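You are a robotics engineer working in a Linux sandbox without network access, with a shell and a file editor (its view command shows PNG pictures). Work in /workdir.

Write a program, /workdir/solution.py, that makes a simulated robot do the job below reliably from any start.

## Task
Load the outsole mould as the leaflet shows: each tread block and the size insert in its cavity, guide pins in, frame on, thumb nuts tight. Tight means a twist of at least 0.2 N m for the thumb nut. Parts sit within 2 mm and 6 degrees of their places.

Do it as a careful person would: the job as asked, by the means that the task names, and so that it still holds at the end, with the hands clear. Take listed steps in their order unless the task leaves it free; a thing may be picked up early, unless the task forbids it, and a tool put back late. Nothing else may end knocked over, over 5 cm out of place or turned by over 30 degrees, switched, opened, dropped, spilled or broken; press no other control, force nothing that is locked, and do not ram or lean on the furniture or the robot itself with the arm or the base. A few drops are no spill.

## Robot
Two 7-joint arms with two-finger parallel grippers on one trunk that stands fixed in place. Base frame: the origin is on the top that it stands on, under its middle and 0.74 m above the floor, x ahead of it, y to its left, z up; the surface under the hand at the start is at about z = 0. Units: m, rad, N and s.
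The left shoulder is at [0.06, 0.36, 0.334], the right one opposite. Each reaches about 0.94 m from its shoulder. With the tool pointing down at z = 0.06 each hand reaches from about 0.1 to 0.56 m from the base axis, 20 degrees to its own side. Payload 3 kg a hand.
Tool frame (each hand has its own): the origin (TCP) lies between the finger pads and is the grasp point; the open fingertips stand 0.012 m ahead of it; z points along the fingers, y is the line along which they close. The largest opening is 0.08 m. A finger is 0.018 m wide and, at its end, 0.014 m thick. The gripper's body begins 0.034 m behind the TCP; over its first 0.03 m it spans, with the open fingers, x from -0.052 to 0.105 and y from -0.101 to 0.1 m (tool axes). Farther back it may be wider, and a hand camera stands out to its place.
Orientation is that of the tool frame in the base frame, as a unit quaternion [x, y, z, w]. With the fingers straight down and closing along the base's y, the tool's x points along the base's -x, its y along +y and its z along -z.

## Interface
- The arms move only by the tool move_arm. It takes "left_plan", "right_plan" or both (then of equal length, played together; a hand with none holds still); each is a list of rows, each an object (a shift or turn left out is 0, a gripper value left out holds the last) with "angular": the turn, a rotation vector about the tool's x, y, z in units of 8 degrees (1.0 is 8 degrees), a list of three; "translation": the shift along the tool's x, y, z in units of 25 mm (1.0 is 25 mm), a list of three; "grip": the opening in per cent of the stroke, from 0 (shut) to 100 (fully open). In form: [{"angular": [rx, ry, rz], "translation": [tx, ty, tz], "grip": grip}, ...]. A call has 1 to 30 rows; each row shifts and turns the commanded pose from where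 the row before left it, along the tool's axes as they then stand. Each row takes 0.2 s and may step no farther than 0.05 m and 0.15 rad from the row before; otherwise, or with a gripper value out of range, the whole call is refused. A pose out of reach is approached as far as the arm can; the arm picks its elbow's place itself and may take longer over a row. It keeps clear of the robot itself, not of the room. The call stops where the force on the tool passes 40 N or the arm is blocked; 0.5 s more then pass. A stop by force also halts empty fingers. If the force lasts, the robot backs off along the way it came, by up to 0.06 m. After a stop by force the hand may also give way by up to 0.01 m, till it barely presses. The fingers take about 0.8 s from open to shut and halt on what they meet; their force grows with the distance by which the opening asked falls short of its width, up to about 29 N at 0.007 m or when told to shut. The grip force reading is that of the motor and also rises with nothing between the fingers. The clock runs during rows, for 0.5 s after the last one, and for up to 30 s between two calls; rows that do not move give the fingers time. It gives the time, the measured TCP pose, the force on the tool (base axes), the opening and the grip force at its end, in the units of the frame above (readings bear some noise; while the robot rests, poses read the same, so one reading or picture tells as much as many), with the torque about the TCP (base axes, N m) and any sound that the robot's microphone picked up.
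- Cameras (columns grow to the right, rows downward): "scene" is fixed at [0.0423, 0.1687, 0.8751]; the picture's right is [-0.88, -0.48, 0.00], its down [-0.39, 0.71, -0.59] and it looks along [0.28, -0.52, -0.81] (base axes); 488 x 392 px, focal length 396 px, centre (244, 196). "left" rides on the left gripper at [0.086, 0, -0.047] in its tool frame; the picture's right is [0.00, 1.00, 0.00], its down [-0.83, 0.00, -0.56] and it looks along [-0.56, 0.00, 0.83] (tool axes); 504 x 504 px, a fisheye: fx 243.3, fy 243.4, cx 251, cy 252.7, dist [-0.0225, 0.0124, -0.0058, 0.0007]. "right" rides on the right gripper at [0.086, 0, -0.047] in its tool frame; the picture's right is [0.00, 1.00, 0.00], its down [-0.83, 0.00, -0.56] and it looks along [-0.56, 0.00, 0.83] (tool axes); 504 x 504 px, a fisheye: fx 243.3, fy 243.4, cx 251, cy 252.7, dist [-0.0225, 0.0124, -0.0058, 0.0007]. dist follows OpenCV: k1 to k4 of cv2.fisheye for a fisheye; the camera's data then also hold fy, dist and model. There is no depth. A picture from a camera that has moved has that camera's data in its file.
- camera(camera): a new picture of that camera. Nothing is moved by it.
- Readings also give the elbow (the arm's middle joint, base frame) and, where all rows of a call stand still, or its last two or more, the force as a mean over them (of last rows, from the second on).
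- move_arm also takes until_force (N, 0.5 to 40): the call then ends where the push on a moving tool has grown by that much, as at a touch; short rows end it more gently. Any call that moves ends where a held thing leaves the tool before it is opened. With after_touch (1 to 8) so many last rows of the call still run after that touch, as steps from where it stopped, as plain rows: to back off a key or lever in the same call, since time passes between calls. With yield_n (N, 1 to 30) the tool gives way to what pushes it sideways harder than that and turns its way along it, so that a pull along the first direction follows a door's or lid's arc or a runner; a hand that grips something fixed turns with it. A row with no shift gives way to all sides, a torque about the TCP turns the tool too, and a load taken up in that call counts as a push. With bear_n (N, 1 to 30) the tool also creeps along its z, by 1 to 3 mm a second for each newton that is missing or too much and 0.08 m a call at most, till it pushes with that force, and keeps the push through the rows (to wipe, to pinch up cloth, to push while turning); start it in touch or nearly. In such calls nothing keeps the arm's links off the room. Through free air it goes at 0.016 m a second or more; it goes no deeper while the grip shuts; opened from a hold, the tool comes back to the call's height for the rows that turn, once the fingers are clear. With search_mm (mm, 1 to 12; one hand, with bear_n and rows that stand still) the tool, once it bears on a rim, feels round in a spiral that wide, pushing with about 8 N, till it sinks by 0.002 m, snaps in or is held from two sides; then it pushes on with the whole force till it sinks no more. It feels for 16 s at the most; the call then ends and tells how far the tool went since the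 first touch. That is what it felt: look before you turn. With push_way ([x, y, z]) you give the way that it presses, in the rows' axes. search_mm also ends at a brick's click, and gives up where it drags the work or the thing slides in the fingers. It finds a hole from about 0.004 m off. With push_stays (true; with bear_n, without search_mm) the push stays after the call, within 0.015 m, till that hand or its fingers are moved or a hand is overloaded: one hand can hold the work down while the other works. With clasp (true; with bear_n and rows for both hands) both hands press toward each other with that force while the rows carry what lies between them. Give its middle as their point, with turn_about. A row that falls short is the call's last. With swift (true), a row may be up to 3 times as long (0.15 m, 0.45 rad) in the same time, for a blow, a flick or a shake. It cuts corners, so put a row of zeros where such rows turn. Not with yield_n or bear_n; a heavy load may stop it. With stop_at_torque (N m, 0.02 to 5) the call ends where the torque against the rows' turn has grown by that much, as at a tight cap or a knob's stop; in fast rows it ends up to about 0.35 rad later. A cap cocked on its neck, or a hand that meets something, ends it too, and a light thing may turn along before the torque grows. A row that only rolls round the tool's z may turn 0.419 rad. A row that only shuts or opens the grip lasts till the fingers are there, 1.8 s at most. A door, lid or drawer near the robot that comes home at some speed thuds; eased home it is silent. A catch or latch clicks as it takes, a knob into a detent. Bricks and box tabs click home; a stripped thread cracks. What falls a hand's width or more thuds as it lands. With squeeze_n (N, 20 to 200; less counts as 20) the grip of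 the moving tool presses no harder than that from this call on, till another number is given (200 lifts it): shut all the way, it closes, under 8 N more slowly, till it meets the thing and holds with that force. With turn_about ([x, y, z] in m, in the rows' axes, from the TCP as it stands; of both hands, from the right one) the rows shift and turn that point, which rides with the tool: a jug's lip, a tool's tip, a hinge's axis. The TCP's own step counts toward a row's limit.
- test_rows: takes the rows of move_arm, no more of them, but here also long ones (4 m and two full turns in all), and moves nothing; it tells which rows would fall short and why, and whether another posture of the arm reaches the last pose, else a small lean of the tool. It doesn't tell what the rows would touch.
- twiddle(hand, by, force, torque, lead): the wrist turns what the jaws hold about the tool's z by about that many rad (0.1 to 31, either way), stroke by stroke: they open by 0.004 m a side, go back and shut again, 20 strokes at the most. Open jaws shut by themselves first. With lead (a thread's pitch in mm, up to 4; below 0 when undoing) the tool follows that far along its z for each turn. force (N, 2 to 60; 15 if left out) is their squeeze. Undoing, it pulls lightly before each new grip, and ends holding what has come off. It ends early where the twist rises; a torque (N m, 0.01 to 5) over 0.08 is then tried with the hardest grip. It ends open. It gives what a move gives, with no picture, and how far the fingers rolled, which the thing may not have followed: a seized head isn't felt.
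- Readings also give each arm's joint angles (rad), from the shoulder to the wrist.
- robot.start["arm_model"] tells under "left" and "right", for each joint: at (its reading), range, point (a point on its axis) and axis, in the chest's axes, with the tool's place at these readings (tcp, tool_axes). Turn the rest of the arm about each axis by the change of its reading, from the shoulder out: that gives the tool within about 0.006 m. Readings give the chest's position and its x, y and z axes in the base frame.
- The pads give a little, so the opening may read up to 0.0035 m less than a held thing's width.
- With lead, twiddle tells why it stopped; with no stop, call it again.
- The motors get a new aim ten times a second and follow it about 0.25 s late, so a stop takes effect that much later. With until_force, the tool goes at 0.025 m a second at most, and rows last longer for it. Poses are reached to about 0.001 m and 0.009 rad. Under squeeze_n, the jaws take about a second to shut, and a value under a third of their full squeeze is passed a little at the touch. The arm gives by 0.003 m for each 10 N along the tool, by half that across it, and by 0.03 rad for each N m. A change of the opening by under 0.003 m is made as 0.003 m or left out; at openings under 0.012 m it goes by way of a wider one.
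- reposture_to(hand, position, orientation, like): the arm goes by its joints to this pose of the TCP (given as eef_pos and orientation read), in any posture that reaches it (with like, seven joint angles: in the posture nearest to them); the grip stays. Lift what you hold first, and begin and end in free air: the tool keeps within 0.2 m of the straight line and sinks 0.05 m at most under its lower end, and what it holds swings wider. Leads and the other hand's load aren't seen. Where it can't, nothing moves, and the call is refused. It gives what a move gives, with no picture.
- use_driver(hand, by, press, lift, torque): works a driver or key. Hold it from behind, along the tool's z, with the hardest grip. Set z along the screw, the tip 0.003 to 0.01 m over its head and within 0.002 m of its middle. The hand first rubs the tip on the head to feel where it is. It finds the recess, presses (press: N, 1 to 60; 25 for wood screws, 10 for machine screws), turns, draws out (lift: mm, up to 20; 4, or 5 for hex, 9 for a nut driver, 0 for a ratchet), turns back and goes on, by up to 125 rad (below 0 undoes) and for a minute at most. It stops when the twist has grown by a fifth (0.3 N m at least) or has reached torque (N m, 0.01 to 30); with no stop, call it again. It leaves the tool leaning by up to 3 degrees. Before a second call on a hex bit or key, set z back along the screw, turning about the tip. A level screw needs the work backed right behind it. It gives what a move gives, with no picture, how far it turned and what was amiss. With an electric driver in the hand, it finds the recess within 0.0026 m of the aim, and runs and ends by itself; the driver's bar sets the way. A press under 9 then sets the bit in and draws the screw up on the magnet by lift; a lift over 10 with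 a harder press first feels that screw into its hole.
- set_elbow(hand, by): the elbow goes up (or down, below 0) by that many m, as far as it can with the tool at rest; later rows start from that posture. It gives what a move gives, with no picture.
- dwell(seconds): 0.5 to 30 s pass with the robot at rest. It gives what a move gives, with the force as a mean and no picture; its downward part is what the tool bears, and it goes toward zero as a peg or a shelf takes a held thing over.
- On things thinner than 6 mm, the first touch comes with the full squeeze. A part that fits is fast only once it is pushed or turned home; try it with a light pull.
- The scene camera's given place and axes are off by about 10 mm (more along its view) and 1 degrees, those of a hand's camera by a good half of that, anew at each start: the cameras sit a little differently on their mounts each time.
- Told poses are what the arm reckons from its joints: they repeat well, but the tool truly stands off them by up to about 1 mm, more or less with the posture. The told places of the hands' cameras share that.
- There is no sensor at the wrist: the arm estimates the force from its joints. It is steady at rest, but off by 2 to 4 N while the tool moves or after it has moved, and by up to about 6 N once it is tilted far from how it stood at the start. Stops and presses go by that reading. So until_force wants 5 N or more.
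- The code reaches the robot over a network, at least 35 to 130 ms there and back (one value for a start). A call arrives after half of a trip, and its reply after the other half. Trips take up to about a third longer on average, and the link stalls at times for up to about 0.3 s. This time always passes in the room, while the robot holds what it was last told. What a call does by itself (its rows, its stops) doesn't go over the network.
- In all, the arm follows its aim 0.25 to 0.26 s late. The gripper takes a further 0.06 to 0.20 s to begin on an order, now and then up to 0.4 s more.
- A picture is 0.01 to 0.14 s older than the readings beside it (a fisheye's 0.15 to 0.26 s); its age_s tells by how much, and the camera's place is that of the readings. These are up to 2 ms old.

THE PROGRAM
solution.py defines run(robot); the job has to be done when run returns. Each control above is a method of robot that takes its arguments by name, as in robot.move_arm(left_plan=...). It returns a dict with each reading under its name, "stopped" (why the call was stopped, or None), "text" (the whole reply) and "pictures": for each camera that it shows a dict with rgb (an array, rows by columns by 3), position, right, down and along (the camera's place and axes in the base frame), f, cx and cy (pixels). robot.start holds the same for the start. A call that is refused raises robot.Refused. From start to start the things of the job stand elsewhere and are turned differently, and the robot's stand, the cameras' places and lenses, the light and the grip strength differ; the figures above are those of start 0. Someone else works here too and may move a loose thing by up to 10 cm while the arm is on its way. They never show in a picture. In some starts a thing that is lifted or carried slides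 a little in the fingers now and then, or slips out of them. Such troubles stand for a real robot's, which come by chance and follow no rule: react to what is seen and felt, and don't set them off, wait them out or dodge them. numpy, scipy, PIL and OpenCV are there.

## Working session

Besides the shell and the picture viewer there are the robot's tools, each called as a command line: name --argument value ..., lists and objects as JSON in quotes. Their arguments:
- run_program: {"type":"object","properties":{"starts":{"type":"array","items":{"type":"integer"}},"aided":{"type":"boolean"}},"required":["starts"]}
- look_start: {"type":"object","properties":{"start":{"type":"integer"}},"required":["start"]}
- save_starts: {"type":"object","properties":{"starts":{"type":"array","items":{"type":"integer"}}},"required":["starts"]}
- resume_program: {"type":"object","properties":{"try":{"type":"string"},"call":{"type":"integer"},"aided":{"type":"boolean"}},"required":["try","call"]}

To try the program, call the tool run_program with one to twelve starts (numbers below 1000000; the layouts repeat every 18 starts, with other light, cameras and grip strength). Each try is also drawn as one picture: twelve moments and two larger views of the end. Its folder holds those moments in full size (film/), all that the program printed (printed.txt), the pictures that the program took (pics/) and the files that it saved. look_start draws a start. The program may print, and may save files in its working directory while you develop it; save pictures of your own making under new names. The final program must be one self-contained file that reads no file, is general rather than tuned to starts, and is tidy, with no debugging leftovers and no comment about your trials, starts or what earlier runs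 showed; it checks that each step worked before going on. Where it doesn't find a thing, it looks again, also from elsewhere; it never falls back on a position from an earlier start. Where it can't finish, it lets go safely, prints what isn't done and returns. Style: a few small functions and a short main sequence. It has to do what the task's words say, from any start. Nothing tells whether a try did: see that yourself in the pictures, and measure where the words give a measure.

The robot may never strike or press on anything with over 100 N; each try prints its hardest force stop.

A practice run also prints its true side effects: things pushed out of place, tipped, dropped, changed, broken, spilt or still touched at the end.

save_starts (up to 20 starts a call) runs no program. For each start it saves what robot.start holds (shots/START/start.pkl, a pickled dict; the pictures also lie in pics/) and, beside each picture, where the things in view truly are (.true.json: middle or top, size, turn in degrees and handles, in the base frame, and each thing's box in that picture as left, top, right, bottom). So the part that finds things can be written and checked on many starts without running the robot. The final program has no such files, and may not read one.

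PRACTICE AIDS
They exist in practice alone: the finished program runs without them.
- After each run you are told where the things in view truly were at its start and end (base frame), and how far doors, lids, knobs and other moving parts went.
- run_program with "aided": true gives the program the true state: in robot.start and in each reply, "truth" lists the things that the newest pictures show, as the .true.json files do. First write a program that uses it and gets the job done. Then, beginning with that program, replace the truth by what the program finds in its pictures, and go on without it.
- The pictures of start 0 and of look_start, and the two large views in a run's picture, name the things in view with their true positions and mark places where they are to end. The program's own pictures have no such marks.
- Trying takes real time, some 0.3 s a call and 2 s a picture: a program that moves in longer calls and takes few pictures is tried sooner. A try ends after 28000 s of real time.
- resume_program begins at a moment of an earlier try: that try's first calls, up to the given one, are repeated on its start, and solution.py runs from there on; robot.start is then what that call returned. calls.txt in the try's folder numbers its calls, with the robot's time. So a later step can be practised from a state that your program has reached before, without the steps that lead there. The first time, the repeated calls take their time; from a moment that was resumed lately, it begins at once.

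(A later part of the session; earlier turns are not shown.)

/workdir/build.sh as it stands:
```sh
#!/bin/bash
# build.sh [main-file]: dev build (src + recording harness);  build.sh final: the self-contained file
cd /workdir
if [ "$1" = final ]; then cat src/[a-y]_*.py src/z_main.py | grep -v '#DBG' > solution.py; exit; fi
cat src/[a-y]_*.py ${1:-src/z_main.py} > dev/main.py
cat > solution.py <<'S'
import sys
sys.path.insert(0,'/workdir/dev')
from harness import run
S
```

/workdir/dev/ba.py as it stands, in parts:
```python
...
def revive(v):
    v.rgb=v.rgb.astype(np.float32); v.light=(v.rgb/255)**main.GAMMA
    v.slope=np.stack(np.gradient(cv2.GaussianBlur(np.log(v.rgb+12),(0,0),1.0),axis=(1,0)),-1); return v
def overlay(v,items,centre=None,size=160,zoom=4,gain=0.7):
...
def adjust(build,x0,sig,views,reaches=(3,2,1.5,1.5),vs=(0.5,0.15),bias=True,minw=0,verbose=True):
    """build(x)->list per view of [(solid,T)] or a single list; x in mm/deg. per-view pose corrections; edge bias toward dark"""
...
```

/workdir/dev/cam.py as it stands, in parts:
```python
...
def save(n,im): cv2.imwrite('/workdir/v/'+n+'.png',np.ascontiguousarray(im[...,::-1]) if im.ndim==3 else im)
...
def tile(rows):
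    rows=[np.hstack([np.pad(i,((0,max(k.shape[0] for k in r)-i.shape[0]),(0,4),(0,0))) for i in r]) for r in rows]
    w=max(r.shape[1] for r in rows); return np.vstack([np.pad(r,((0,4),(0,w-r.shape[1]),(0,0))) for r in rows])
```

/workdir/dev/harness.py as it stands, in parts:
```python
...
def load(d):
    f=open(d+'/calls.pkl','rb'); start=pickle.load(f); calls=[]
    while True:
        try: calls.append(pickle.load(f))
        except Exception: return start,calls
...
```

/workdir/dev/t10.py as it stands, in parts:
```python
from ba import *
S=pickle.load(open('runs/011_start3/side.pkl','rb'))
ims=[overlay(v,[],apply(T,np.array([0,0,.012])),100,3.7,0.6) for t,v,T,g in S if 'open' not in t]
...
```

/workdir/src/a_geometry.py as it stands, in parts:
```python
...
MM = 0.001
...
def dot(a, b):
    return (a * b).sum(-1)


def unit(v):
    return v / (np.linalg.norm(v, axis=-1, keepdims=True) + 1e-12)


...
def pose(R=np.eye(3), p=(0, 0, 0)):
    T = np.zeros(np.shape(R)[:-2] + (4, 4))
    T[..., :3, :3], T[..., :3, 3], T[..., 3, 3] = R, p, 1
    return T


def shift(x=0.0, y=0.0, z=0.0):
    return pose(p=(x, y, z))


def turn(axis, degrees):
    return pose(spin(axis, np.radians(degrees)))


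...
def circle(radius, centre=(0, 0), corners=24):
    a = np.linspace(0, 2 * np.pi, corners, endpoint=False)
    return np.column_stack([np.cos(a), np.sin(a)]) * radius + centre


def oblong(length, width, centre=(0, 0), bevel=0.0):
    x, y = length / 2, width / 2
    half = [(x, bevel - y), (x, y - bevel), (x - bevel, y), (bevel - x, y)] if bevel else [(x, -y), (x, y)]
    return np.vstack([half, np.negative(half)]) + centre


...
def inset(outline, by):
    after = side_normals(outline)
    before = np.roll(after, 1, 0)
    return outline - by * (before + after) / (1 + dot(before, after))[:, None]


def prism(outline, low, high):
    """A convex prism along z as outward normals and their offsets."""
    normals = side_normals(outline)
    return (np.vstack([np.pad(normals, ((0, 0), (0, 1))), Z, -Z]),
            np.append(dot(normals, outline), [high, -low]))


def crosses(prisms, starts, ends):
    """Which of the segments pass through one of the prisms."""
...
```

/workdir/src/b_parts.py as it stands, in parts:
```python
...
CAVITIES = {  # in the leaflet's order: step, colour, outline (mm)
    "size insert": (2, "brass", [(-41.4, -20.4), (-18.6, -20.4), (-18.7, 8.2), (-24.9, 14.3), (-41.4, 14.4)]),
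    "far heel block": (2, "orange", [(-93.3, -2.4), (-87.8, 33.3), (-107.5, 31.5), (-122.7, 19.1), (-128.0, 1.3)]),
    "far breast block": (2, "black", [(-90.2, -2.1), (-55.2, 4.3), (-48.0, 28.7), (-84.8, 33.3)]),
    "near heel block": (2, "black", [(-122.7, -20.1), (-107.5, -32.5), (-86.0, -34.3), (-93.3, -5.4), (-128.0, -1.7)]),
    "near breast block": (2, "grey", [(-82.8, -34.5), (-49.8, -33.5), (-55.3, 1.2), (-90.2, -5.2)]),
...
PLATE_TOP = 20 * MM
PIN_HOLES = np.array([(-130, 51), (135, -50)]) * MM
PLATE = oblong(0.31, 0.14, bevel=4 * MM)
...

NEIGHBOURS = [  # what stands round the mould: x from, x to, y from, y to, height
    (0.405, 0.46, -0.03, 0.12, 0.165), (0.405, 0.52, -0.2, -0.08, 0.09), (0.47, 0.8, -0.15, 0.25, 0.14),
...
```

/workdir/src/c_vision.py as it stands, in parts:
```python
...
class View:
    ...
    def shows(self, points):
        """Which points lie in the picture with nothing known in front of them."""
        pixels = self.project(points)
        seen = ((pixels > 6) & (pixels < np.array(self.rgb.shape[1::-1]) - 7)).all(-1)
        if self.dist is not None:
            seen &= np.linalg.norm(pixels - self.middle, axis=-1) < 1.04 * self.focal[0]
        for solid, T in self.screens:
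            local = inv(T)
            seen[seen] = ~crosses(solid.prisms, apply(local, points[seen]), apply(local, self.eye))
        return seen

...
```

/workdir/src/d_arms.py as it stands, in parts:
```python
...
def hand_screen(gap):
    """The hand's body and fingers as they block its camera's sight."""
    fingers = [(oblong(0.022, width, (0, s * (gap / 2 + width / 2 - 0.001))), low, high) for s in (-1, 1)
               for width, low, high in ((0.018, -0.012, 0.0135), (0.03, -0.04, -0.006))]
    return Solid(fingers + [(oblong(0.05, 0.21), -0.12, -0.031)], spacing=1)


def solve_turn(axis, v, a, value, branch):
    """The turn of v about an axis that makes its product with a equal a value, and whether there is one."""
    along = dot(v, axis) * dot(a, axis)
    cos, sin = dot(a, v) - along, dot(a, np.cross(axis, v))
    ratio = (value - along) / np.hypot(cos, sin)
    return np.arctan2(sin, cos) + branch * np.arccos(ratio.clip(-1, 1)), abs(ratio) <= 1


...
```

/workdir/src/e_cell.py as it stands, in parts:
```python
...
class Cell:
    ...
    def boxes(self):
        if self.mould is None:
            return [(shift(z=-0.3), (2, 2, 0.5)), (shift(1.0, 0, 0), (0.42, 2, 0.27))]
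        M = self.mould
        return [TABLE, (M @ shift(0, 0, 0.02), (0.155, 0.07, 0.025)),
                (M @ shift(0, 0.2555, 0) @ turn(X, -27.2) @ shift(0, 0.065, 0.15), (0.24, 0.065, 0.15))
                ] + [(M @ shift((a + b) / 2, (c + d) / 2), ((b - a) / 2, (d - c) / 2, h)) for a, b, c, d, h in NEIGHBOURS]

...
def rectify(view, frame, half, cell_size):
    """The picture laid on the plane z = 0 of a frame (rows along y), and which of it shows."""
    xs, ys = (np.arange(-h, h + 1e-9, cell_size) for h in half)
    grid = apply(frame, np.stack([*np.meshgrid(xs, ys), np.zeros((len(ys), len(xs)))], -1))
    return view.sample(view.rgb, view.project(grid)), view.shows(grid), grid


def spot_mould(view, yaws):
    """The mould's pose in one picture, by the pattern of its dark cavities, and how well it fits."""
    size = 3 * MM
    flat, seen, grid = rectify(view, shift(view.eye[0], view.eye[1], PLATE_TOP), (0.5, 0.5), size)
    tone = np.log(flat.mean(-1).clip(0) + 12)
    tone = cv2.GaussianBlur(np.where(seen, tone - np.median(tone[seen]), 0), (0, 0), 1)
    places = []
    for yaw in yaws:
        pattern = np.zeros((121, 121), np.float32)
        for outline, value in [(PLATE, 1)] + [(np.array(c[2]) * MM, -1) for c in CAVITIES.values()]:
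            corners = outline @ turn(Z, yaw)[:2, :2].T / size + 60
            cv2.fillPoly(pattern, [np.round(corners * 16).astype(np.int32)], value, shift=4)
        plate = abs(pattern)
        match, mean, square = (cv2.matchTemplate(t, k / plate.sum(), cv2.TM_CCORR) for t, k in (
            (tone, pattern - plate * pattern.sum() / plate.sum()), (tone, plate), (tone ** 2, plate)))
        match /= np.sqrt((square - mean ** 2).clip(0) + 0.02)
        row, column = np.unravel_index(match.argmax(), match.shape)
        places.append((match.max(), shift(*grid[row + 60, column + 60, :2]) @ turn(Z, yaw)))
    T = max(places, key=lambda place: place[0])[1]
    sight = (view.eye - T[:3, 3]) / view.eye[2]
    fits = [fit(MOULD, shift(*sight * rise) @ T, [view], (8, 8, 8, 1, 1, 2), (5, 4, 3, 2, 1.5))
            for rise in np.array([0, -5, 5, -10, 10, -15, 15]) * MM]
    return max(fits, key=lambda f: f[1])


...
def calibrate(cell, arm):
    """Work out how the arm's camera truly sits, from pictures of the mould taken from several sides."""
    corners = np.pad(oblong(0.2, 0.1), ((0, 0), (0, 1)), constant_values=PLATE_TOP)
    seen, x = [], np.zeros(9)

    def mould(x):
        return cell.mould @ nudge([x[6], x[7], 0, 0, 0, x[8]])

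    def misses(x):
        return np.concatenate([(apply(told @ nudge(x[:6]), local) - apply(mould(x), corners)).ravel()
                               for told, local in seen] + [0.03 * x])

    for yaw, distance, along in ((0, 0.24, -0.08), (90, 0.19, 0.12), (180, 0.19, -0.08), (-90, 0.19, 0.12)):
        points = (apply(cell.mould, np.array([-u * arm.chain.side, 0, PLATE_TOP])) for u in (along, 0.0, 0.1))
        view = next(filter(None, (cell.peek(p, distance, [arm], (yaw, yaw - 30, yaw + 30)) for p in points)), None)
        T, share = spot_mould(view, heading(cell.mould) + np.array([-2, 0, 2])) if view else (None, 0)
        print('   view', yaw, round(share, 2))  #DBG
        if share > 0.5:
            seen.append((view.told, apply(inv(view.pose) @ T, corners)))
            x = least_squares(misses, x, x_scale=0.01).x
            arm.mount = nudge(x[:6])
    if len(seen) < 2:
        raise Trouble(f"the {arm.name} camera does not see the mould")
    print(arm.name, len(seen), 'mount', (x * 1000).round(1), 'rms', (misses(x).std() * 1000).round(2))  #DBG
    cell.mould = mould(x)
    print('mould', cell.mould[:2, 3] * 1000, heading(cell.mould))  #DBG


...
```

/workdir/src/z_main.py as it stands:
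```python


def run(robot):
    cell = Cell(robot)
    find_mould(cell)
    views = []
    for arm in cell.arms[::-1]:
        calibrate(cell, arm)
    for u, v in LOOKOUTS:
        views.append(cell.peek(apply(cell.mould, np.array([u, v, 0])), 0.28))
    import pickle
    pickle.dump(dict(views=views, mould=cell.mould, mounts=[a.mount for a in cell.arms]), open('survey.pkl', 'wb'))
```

View /workdir/v/a.png

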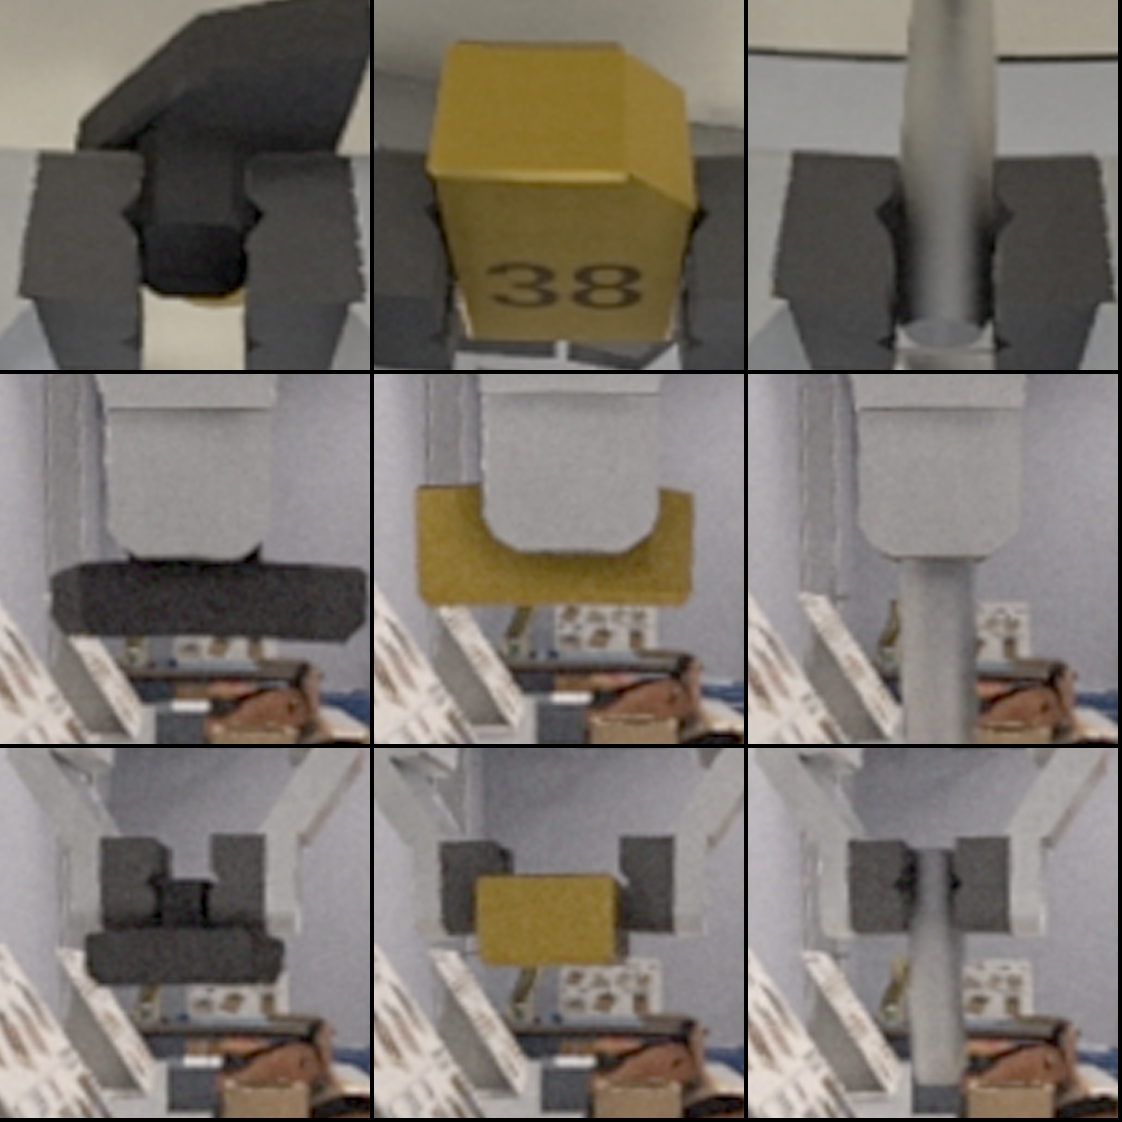

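```bash
cd /workdir && python - <<'E'
s=open('src/a_geometry.py').read()
a=s.index("def prism(outline"); 
s=s[:a]+'''def crosses(pieces, starts, ends):
    """Which of the segments pass through one of the convex pieces (outward normals and their offsets)."""
    hit = np.zeros(len(starts), bool)
    for normals, offsets in pieces:
        rate = (ends - starts) @ normals.T + 1e-12
        at = (offsets - starts @ normals.T) / rate
        hit |= np.where(rate < 0, at, 0).max(1).clip(0) < np.where(rate > 0, at, 1).min(1).clip(None, 1)
    return hit


def raised(outline, z):
    return np.pad(outline, ((0, 0), (0, 1)), constant_values=z)


def layers(outline, low, high, foot=(0, 0), crown=(0, 0)):
    """The rings of an upright convex piece, with chamfers (width, height) at its foot and crown."""
    profile = [(foot[0], low), (0, low + foot[1]), (0, high - crown[1]), (crown[0], high)]
    return np.array([raised(inset(outline, by), z) for by, z in dict.fromkeys(profile)])


class Solid:
    """Convex pieces (stacks of rings) and rims (outline, height, facing), in mm, with points along their edges."""

    def __init__(self, stacks, rims=(), spacing=1.5):
        self.pieces, self.boxes, edges = [], [], []
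        for rings in stacks:
            onward = np.roll(rings, -1, 1)
            sides = unit(np.cross((onward - rings)[:-1], np.diff(rings, axis=0)))
            faces = np.concatenate([[0 * rings[0] - Z], sides, [0 * rings[0] + Z]])
            edges += zip(*(a.reshape(-1, 3) for a in (rings, onward, faces[:-1], faces[1:])))
            edges += zip(*(a.reshape(-1, 3) for a in (rings[:-1], rings[1:], sides, np.roll(sides, 1, 1))))
            low, high = rings.min((0, 1)) * MM, rings.max((0, 1)) * MM
            self.pieces.append((np.vstack([*sides, Z, -Z]), np.append(dot(sides, rings[:-1]) * MM, [high[2], -low[2]])))
            self.boxes.append((shift(*(low + high) / 2), (high - low) / 2))
        for outline, z, facing in rims:
            ring = raised(outline, z)
            edges += [(a, b, facing * Z, facing * Z) for a, b in zip(ring, np.roll(ring, -1, 0))]
        samples = []
        for a, b, face, other in edges:
            count = max(1, int(np.linalg.norm(b - a) / spacing) - 1)
            samples += [((a + (b - a) * (i + 1) / (count + 1)) * MM, unit(b - a), face, other) for i in range(count)]
        self.points, self.ways, self.face, self.other = np.array(samples).transpose(1, 0, 2)
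        self.bend = dot(self.face, self.other)
        self.corners = np.vstack([rings.reshape(-1, 3) for rings in stacks]) * MM
        self.centre = (self.corners.min(0) + self.corners.max(0)) / 2

    def edges(self, eye):
        """Points on the edges that show from an eye point, and how plainly (outline 1, crease less)."""
        sight = unit(eye - self.points)
        front, back = dot(self.face, sight) > 0, dot(self.other, sight) > 0
        rim, crease = front & (self.bend > 0.9999), front & back & (self.bend < 0.75)
        keep = np.flatnonzero((front != back) | crease | rim)
        points, sight = self.points[keep], sight[keep]
        hidden = crosses(self.pieces, points + sight * 0.4 * MM + 1e-5 * (self.face + self.other)[keep], points + sight)
        backed = crosses(self.pieces, points - sight * 0.4 * MM + 1e-5 * (self.face + self.other)[keep], points - sight)
        weight = np.where(rim[keep] | ~(backed | crease[keep]), 1.0, 0.2)
        return points[~hidden], self.ways[keep][~hidden], weight[~hidden]
'''
open('src/a_geometry.py','w').write(s)
s=open('src/c_vision.py').read().replace("solid.prisms","solid.pieces"); open('src/c_vision.py','w').write(s)
s=open('src/d_arms.py').read()
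a=s.index("    fingers = [(oblong(0.022"); b=s.index("def solve_turn")
s=s[:a]+'''    fingers = [layers(oblong(21, width, (0, s * (gap / MM / 2 + width / 2 - 0.5))), low, high) for s in (-1, 1)
               for width, low, high in ((17, -12, 13), (30, -40, -6))]
    return Solid(fingers + [layers(oblong(50, 210), -120, -31)], spacing=1000)


'''+s[b:]
open('src/d_arms.py','w').write(s)
s=open('src/b_parts.py').read()
a=s.index("PIN_HOLES ="); b=s.index("NEIGHBOURS")
s=s[:a]+'''PIN_HOLES, STUDS = [(-130, 51), (135, -50)], [(-5, 56), (-45, -56)]
PLATE = oblong(310, 140, bevel=4)
OPENING = np.array([
    (-131, 0.1), (-124.8, -21.5), (-108.2, -35), (-85.2, -36.4), (-47.5, -35.9), (-13.3, -40.1), (46.1, -49.7),
    (68.8, -45.1), (104.3, -32), (122.8, -17.7), (130.9, 4.5), (124.8, 24.7), (98.8, 41.7), (72.3, 48.9), (45.2, 49.1),
    (-12, 31), (-46.4, 31), (-86.2, 36), (-108.5, 33.9), (-124.8, 20.7)])
MOULD = Solid([layers(PLATE, 0, 20)], [(np.array(c[2]), 20, 1) for c in CAVITIES.values()]
              + [(circle(5.4, hole, 16), 20, 1) for hole in PIN_HOLES], spacing=3)
FRAME = Solid([layers(oblong(310, 140, bevel=6), 0, 8)], [(OPENING, 8, 1)]
              + [(circle(radius, hole, 16), 8, 1) for radius, holes in ((5.65, PIN_HOLES), (5.05, STUDS)) for hole in holes],
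              spacing=3)

'''+s[b:]
open('src/b_parts.py','w').write(s)
s=open('src/e_cell.py').read()
s=s.replace("[(np.array(c[2]) * MM, -1) for c in CAVITIES.values()]","[(np.array(c[2]), -1) for c in CAVITIES.values()]").replace("turn(Z, yaw)[:2, :2].T / size + 60","turn(Z, yaw)[:2, :2].T * MM / size + 60")
s=s.replace("np.pad(oblong(0.2, 0.1), ((0, 0), (0, 1)), constant_values=PLATE_TOP)","raised(oblong(0.2, 0.1), PLATE_TOP)")
open('src/e_cell.py','w').write(s)
E
./build.sh; cd dev; rm -f ../v/a.png; cat > t11.py <<'E'
from ba import *
S=pickle.load(open('runs/011_start3/side.pkl','rb'))
def centroid(p):
    m=cv2.moments(np.float32(p)); return np.array([m['m10'],m['m01']])/m['m00']
ims=[]
for t,v,T,g in S:
    if t[-2:] not in (' a',' b'): continue
    revive(v); v.screens=[(hand_screen(g),T)]
    # metric picture on the plane through the TCP facing the camera
    n=unit((T[:3,3]-v.eye)*[1,1,0]); F=pose(np.column_stack([np.cross(n,Z),Z,-n]),T[:3,3]-0.015*Z)
    im,_,_=rectify(v,F,(.028,.028),.000125); im=(255*(im.clip(0,255)/255)**.6).astype(np.uint8)[::-1].copy()
    for k in range(-25,26,5):
        cv2.line(im,(0,224-8*k),(12,224-8*k),(255,0,0)); cv2.putText(im,str(k-15),(14,228-8*k),0,.4,(255,0,0)); cv2.line(im,(224+8*k,0),(224+8*k,10),(255,0,0))
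    ims.append(im); print(t,(v.eye-T[:3,3])*1000)
save('a',tile([ims[0::2],ims[1::2]]))
E
python t11.py
```

```text
block a [  0.39 124.23 -18.98]
block b [  0.09 169.33 -18.38]
insert a [  0.69 124.83 -18.18]
insert b [  0.29 170.33 -18.38]
pin a [  0.7  124.92 -19.07]
pin b [  0.4  170.22 -18.67]
```

View /workdir/v/a.png

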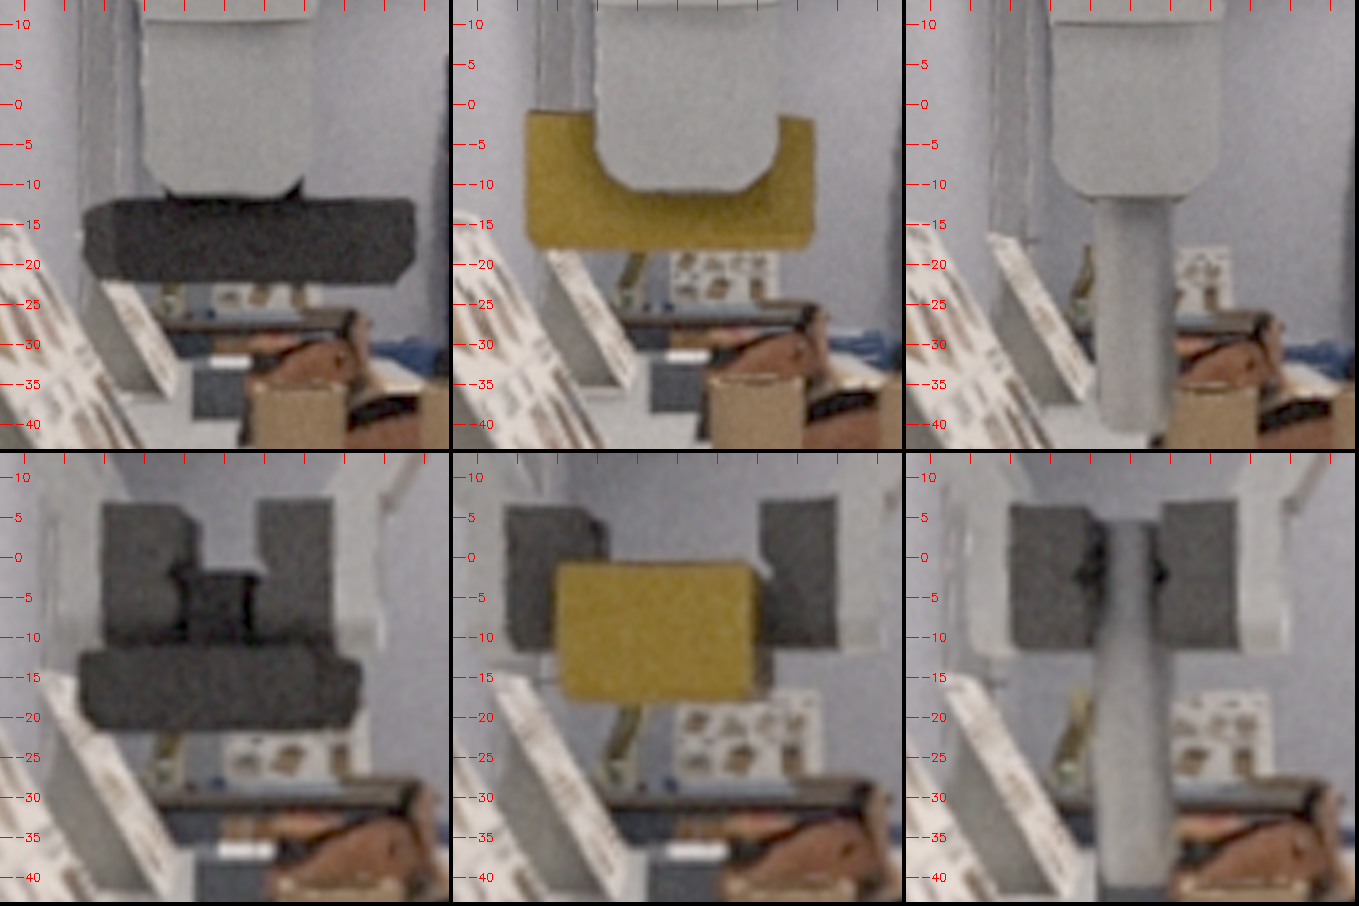

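```bash
cd /workdir/dev; rm -f ../v/a.png; cat > t12.py <<'E'
from ba import *
S=pickle.load(open('runs/008_start3/measure.pkl','rb'))
G={}
for t,v in S['views']:
    if len(t)>1: v.screens=[(hand_screen(.08),v.tool)]; G.setdefault(str(t),(t,[]))[1].append(revive(v))
def centroid(p):
    m=cv2.moments(np.float32(p)); return np.array([m['m10'],m['m01']])/m['m00']
ims=[]
for t,V in G.values():
    if 'block' in t[0] or 'insert' in t[0]:
        name=min((k for k,c in CAVITIES.items() if c[1]==t[0].split()[0]),key=lambda k:abs(np.ptp(inset(np.array(CAVITIES[k][2]),.4),axis=0)-np.array(t[3][:2])*1000).sum())
        P=np.array(CAVITIES[name][2]); c=centroid(P); P=P-c; mid=(P.min(0)+P.max(0))/2
    else: name=t[0]; mid=np.zeros(2)
    T0=shift(*t[1][:2])@turn(Z,t[2])@shift(*-mid*MM); sp=.7123
    def build(x):
        T=T0@shift(*x[:2]*MM,x[3]*MM)@turn(Z,x[2])
        if 'insert' in name: return [(Solid([layers(inset(P,x[4]),0,16,x[5:7],(x[7],x[7]))],spacing=sp),T)]
        if 'nut' in name: return [(Solid([layers(circle(x[4]),0,x[5]),layers(circle(x[6]),x[5],18,(x[8],x[8]),(x[8],x[8]))],[(circle(x[7]),18,1)],spacing=sp),T)]
        if 'pin' in name: return [(Solid([layers(circle(x[4]),x[5],49,crown=x[6:8]),layers(oblong(x[8],x[9],x[10:12],2),0,x[5])],spacing=sp),T)]
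        return [(Solid([layers(inset(P,x[4]),0,10,x[5:7],(x[7],x[7])),layers(oblong(x[8],x[9],x[10:12],2),10,20,crown=(x[12],x[12]))],spacing=sp),T)]
    m=len(V)>1
    x0=[0,0,0,0,.4,1.5,2.5,1.2,17,10,0,0,1]; sig=[1,1,1,.5,.2,.5*m,.5*m,.5*m,2,1,1,1,.5*m]
    if 'insert' in name: x0=[0,0,0,0,.4,1,2,.5]; sig=[1,1,1,.5,.2,.5,.5,.3]
    if 'nut' in name: x0=[0,0,0,0,7.9,8,13.4,4.2,.5]; sig=[1,1,0,.5,2,2,1,1,.3]
    if 'pin' in name: x0=[0,0,0,0,5,24,1,2,112,34,-np.sign(t[1][1])*37,0]; sig=[1,1,1,.5,.3,3,.5,1,5,3,3,1]
    try: x,sd,E=adjust(build,x0,sig,V,(8,6,4,3,2,2,1.5,1.5) if 'pin' in name else (4,3,2,2,1.5,1.5),vs=(0.5,0.15),bias=False,verbose=False)
    except SystemExit: print(name,'x'); continue
    print(name.ljust(18),len(V),x)
    ims+=[overlay(v,build(x),np.array(t[1]),130,1.9) for v in V]
save('a',tile([ims[i:i+6] for i in range(0,len(ims),6)]))
E
python t12.py
```

```text
near front block   1 [-0.26 -0.02  0.29  0.1   0.37  1.5   2.5   1.2  17.18 10.89  0.25 -0.15  1.  ]
guide pin          1 [  0.31  -0.32   0.08   0.01   4.99  24.37   1.44   1.89 113.45  34.68  34.81  -0.12]
toe block          1 [ 0.3   0.97  0.06  0.19  0.38  1.5   2.5   1.2  16.61 10.83 -0.18 -1.34  1.  ]
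near breast block  1 [-0.65  0.46 -0.31  0.1   0.26  1.5   2.5   1.2  16.23 11.1   0.15 -0.41  1.  ]
far ball block     3 [-0.1   0.22  0.29 -0.38  0.41  1.98  3.76 -0.02 17.01 10.02  0.07  0.45  1.2 ]
far front block    1 [ 0.91  0.43 -0.2   0.3   0.33  1.5   2.5   1.2  17.88 10.1  -0.67 -0.57  1.  ]
far breast block   1 [-0.57 -0.15 -0.19  0.05  0.38  1.5   2.5   1.2  16.93 10.24  0.91  0.22  1.  ]
near heel block    4 [ 0.47 -0.63 -0.11  0.01  0.46  2.02  3.68 -0.   17.71 10.15 -0.5   0.71  1.49]
size insert x
near waist block   4 [-0.5   0.54 -0.12 -0.26  0.41  2.03  3.59 -0.01 14.85 10.8  -0.16  0.1   0.28]
thumb nut          4 [ 0.03 -0.28  0.    0.52  8.    7.02 13.52  4.34  1.02]
guide pin          4 [ -0.12  -0.2   -0.14  -0.18   5.07  17.42   1.59   3.45 111.2   36.4  -32.15   0.06]
far waist block    1 [-0.17  0.16  0.26 -0.05  0.31  1.5   2.5   1.2  16.21  9.42  0.3  -0.59  1.  ]
```

View /workdir/v/a.png

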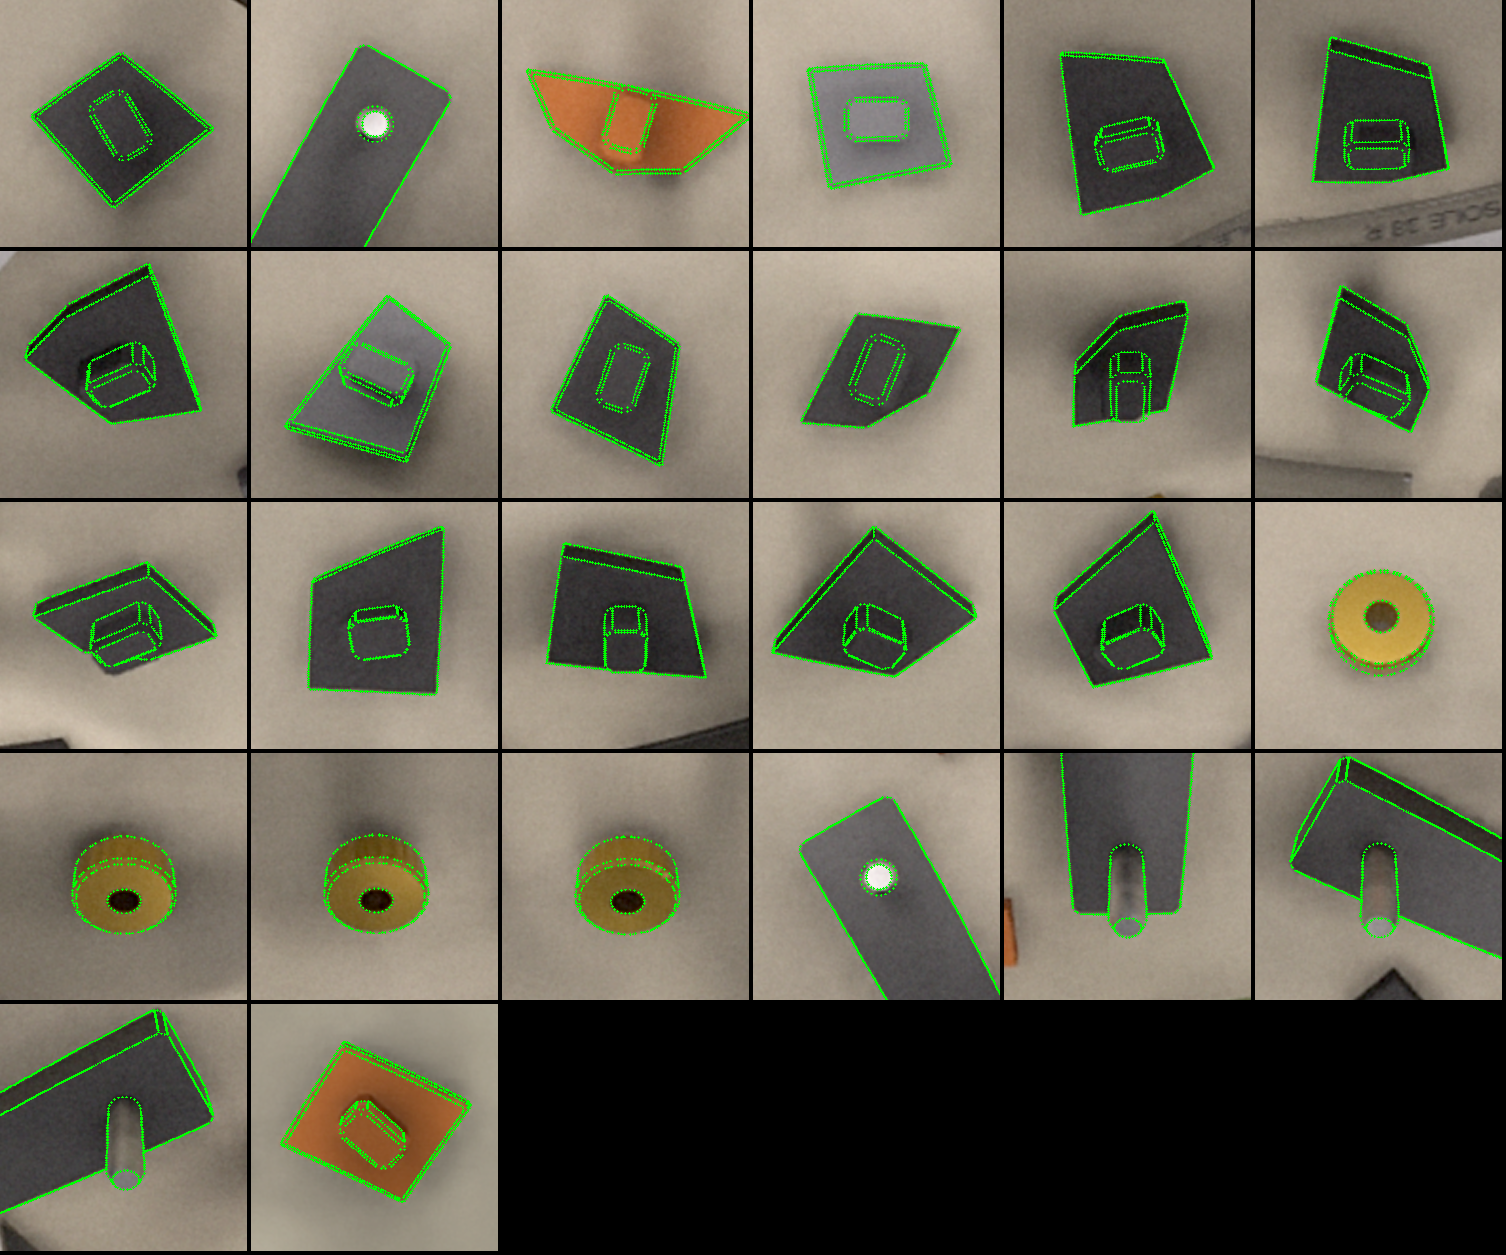

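```bash
cd /workdir && ls src dev && wc -l src/*.py && cat build.sh
```

```text
dev:
__pycache__
ba.py
basic.py
cam.py
fake.py
fitm.py
harness.py
kin.py
m_measure.py
m_side.py
m_survey.py
main.py
mould0.pkl
mould1.pkl
mould2.pkl
runs
t1.py
t10.py
t11.py
t12.py
t2.py
t3.py
t4.py
t5.py
t6.py
t7.py
t8.py
t9.py
things.pkl
truth.py

src:
a_geometry.py
b_parts.py
c_vision.py
d_arms.py
e_cell.py
z_main.py
  159 src/a_geometry.py
   44 src/b_parts.py
  100 src/c_vision.py
  303 src/d_arms.py
  129 src/e_cell.py
   12 src/z_main.py
  747 total
#!/bin/bash
# build.sh [main-file]: dev build (src + recording harness);  build.sh final: the self-contained file
cd /workdir
if [ "$1" = final ]; then cat src/[a-y]_*.py src/z_main.py | grep -v '#DBG' > solution.py; exit; fi
cat src/[a-y]_*.py ${1:-src/z_main.py} > dev/main.py
cat > solution.py <<'S'
import sys
sys.path.insert(0,'/workdir/dev')
from harness import run
S
```

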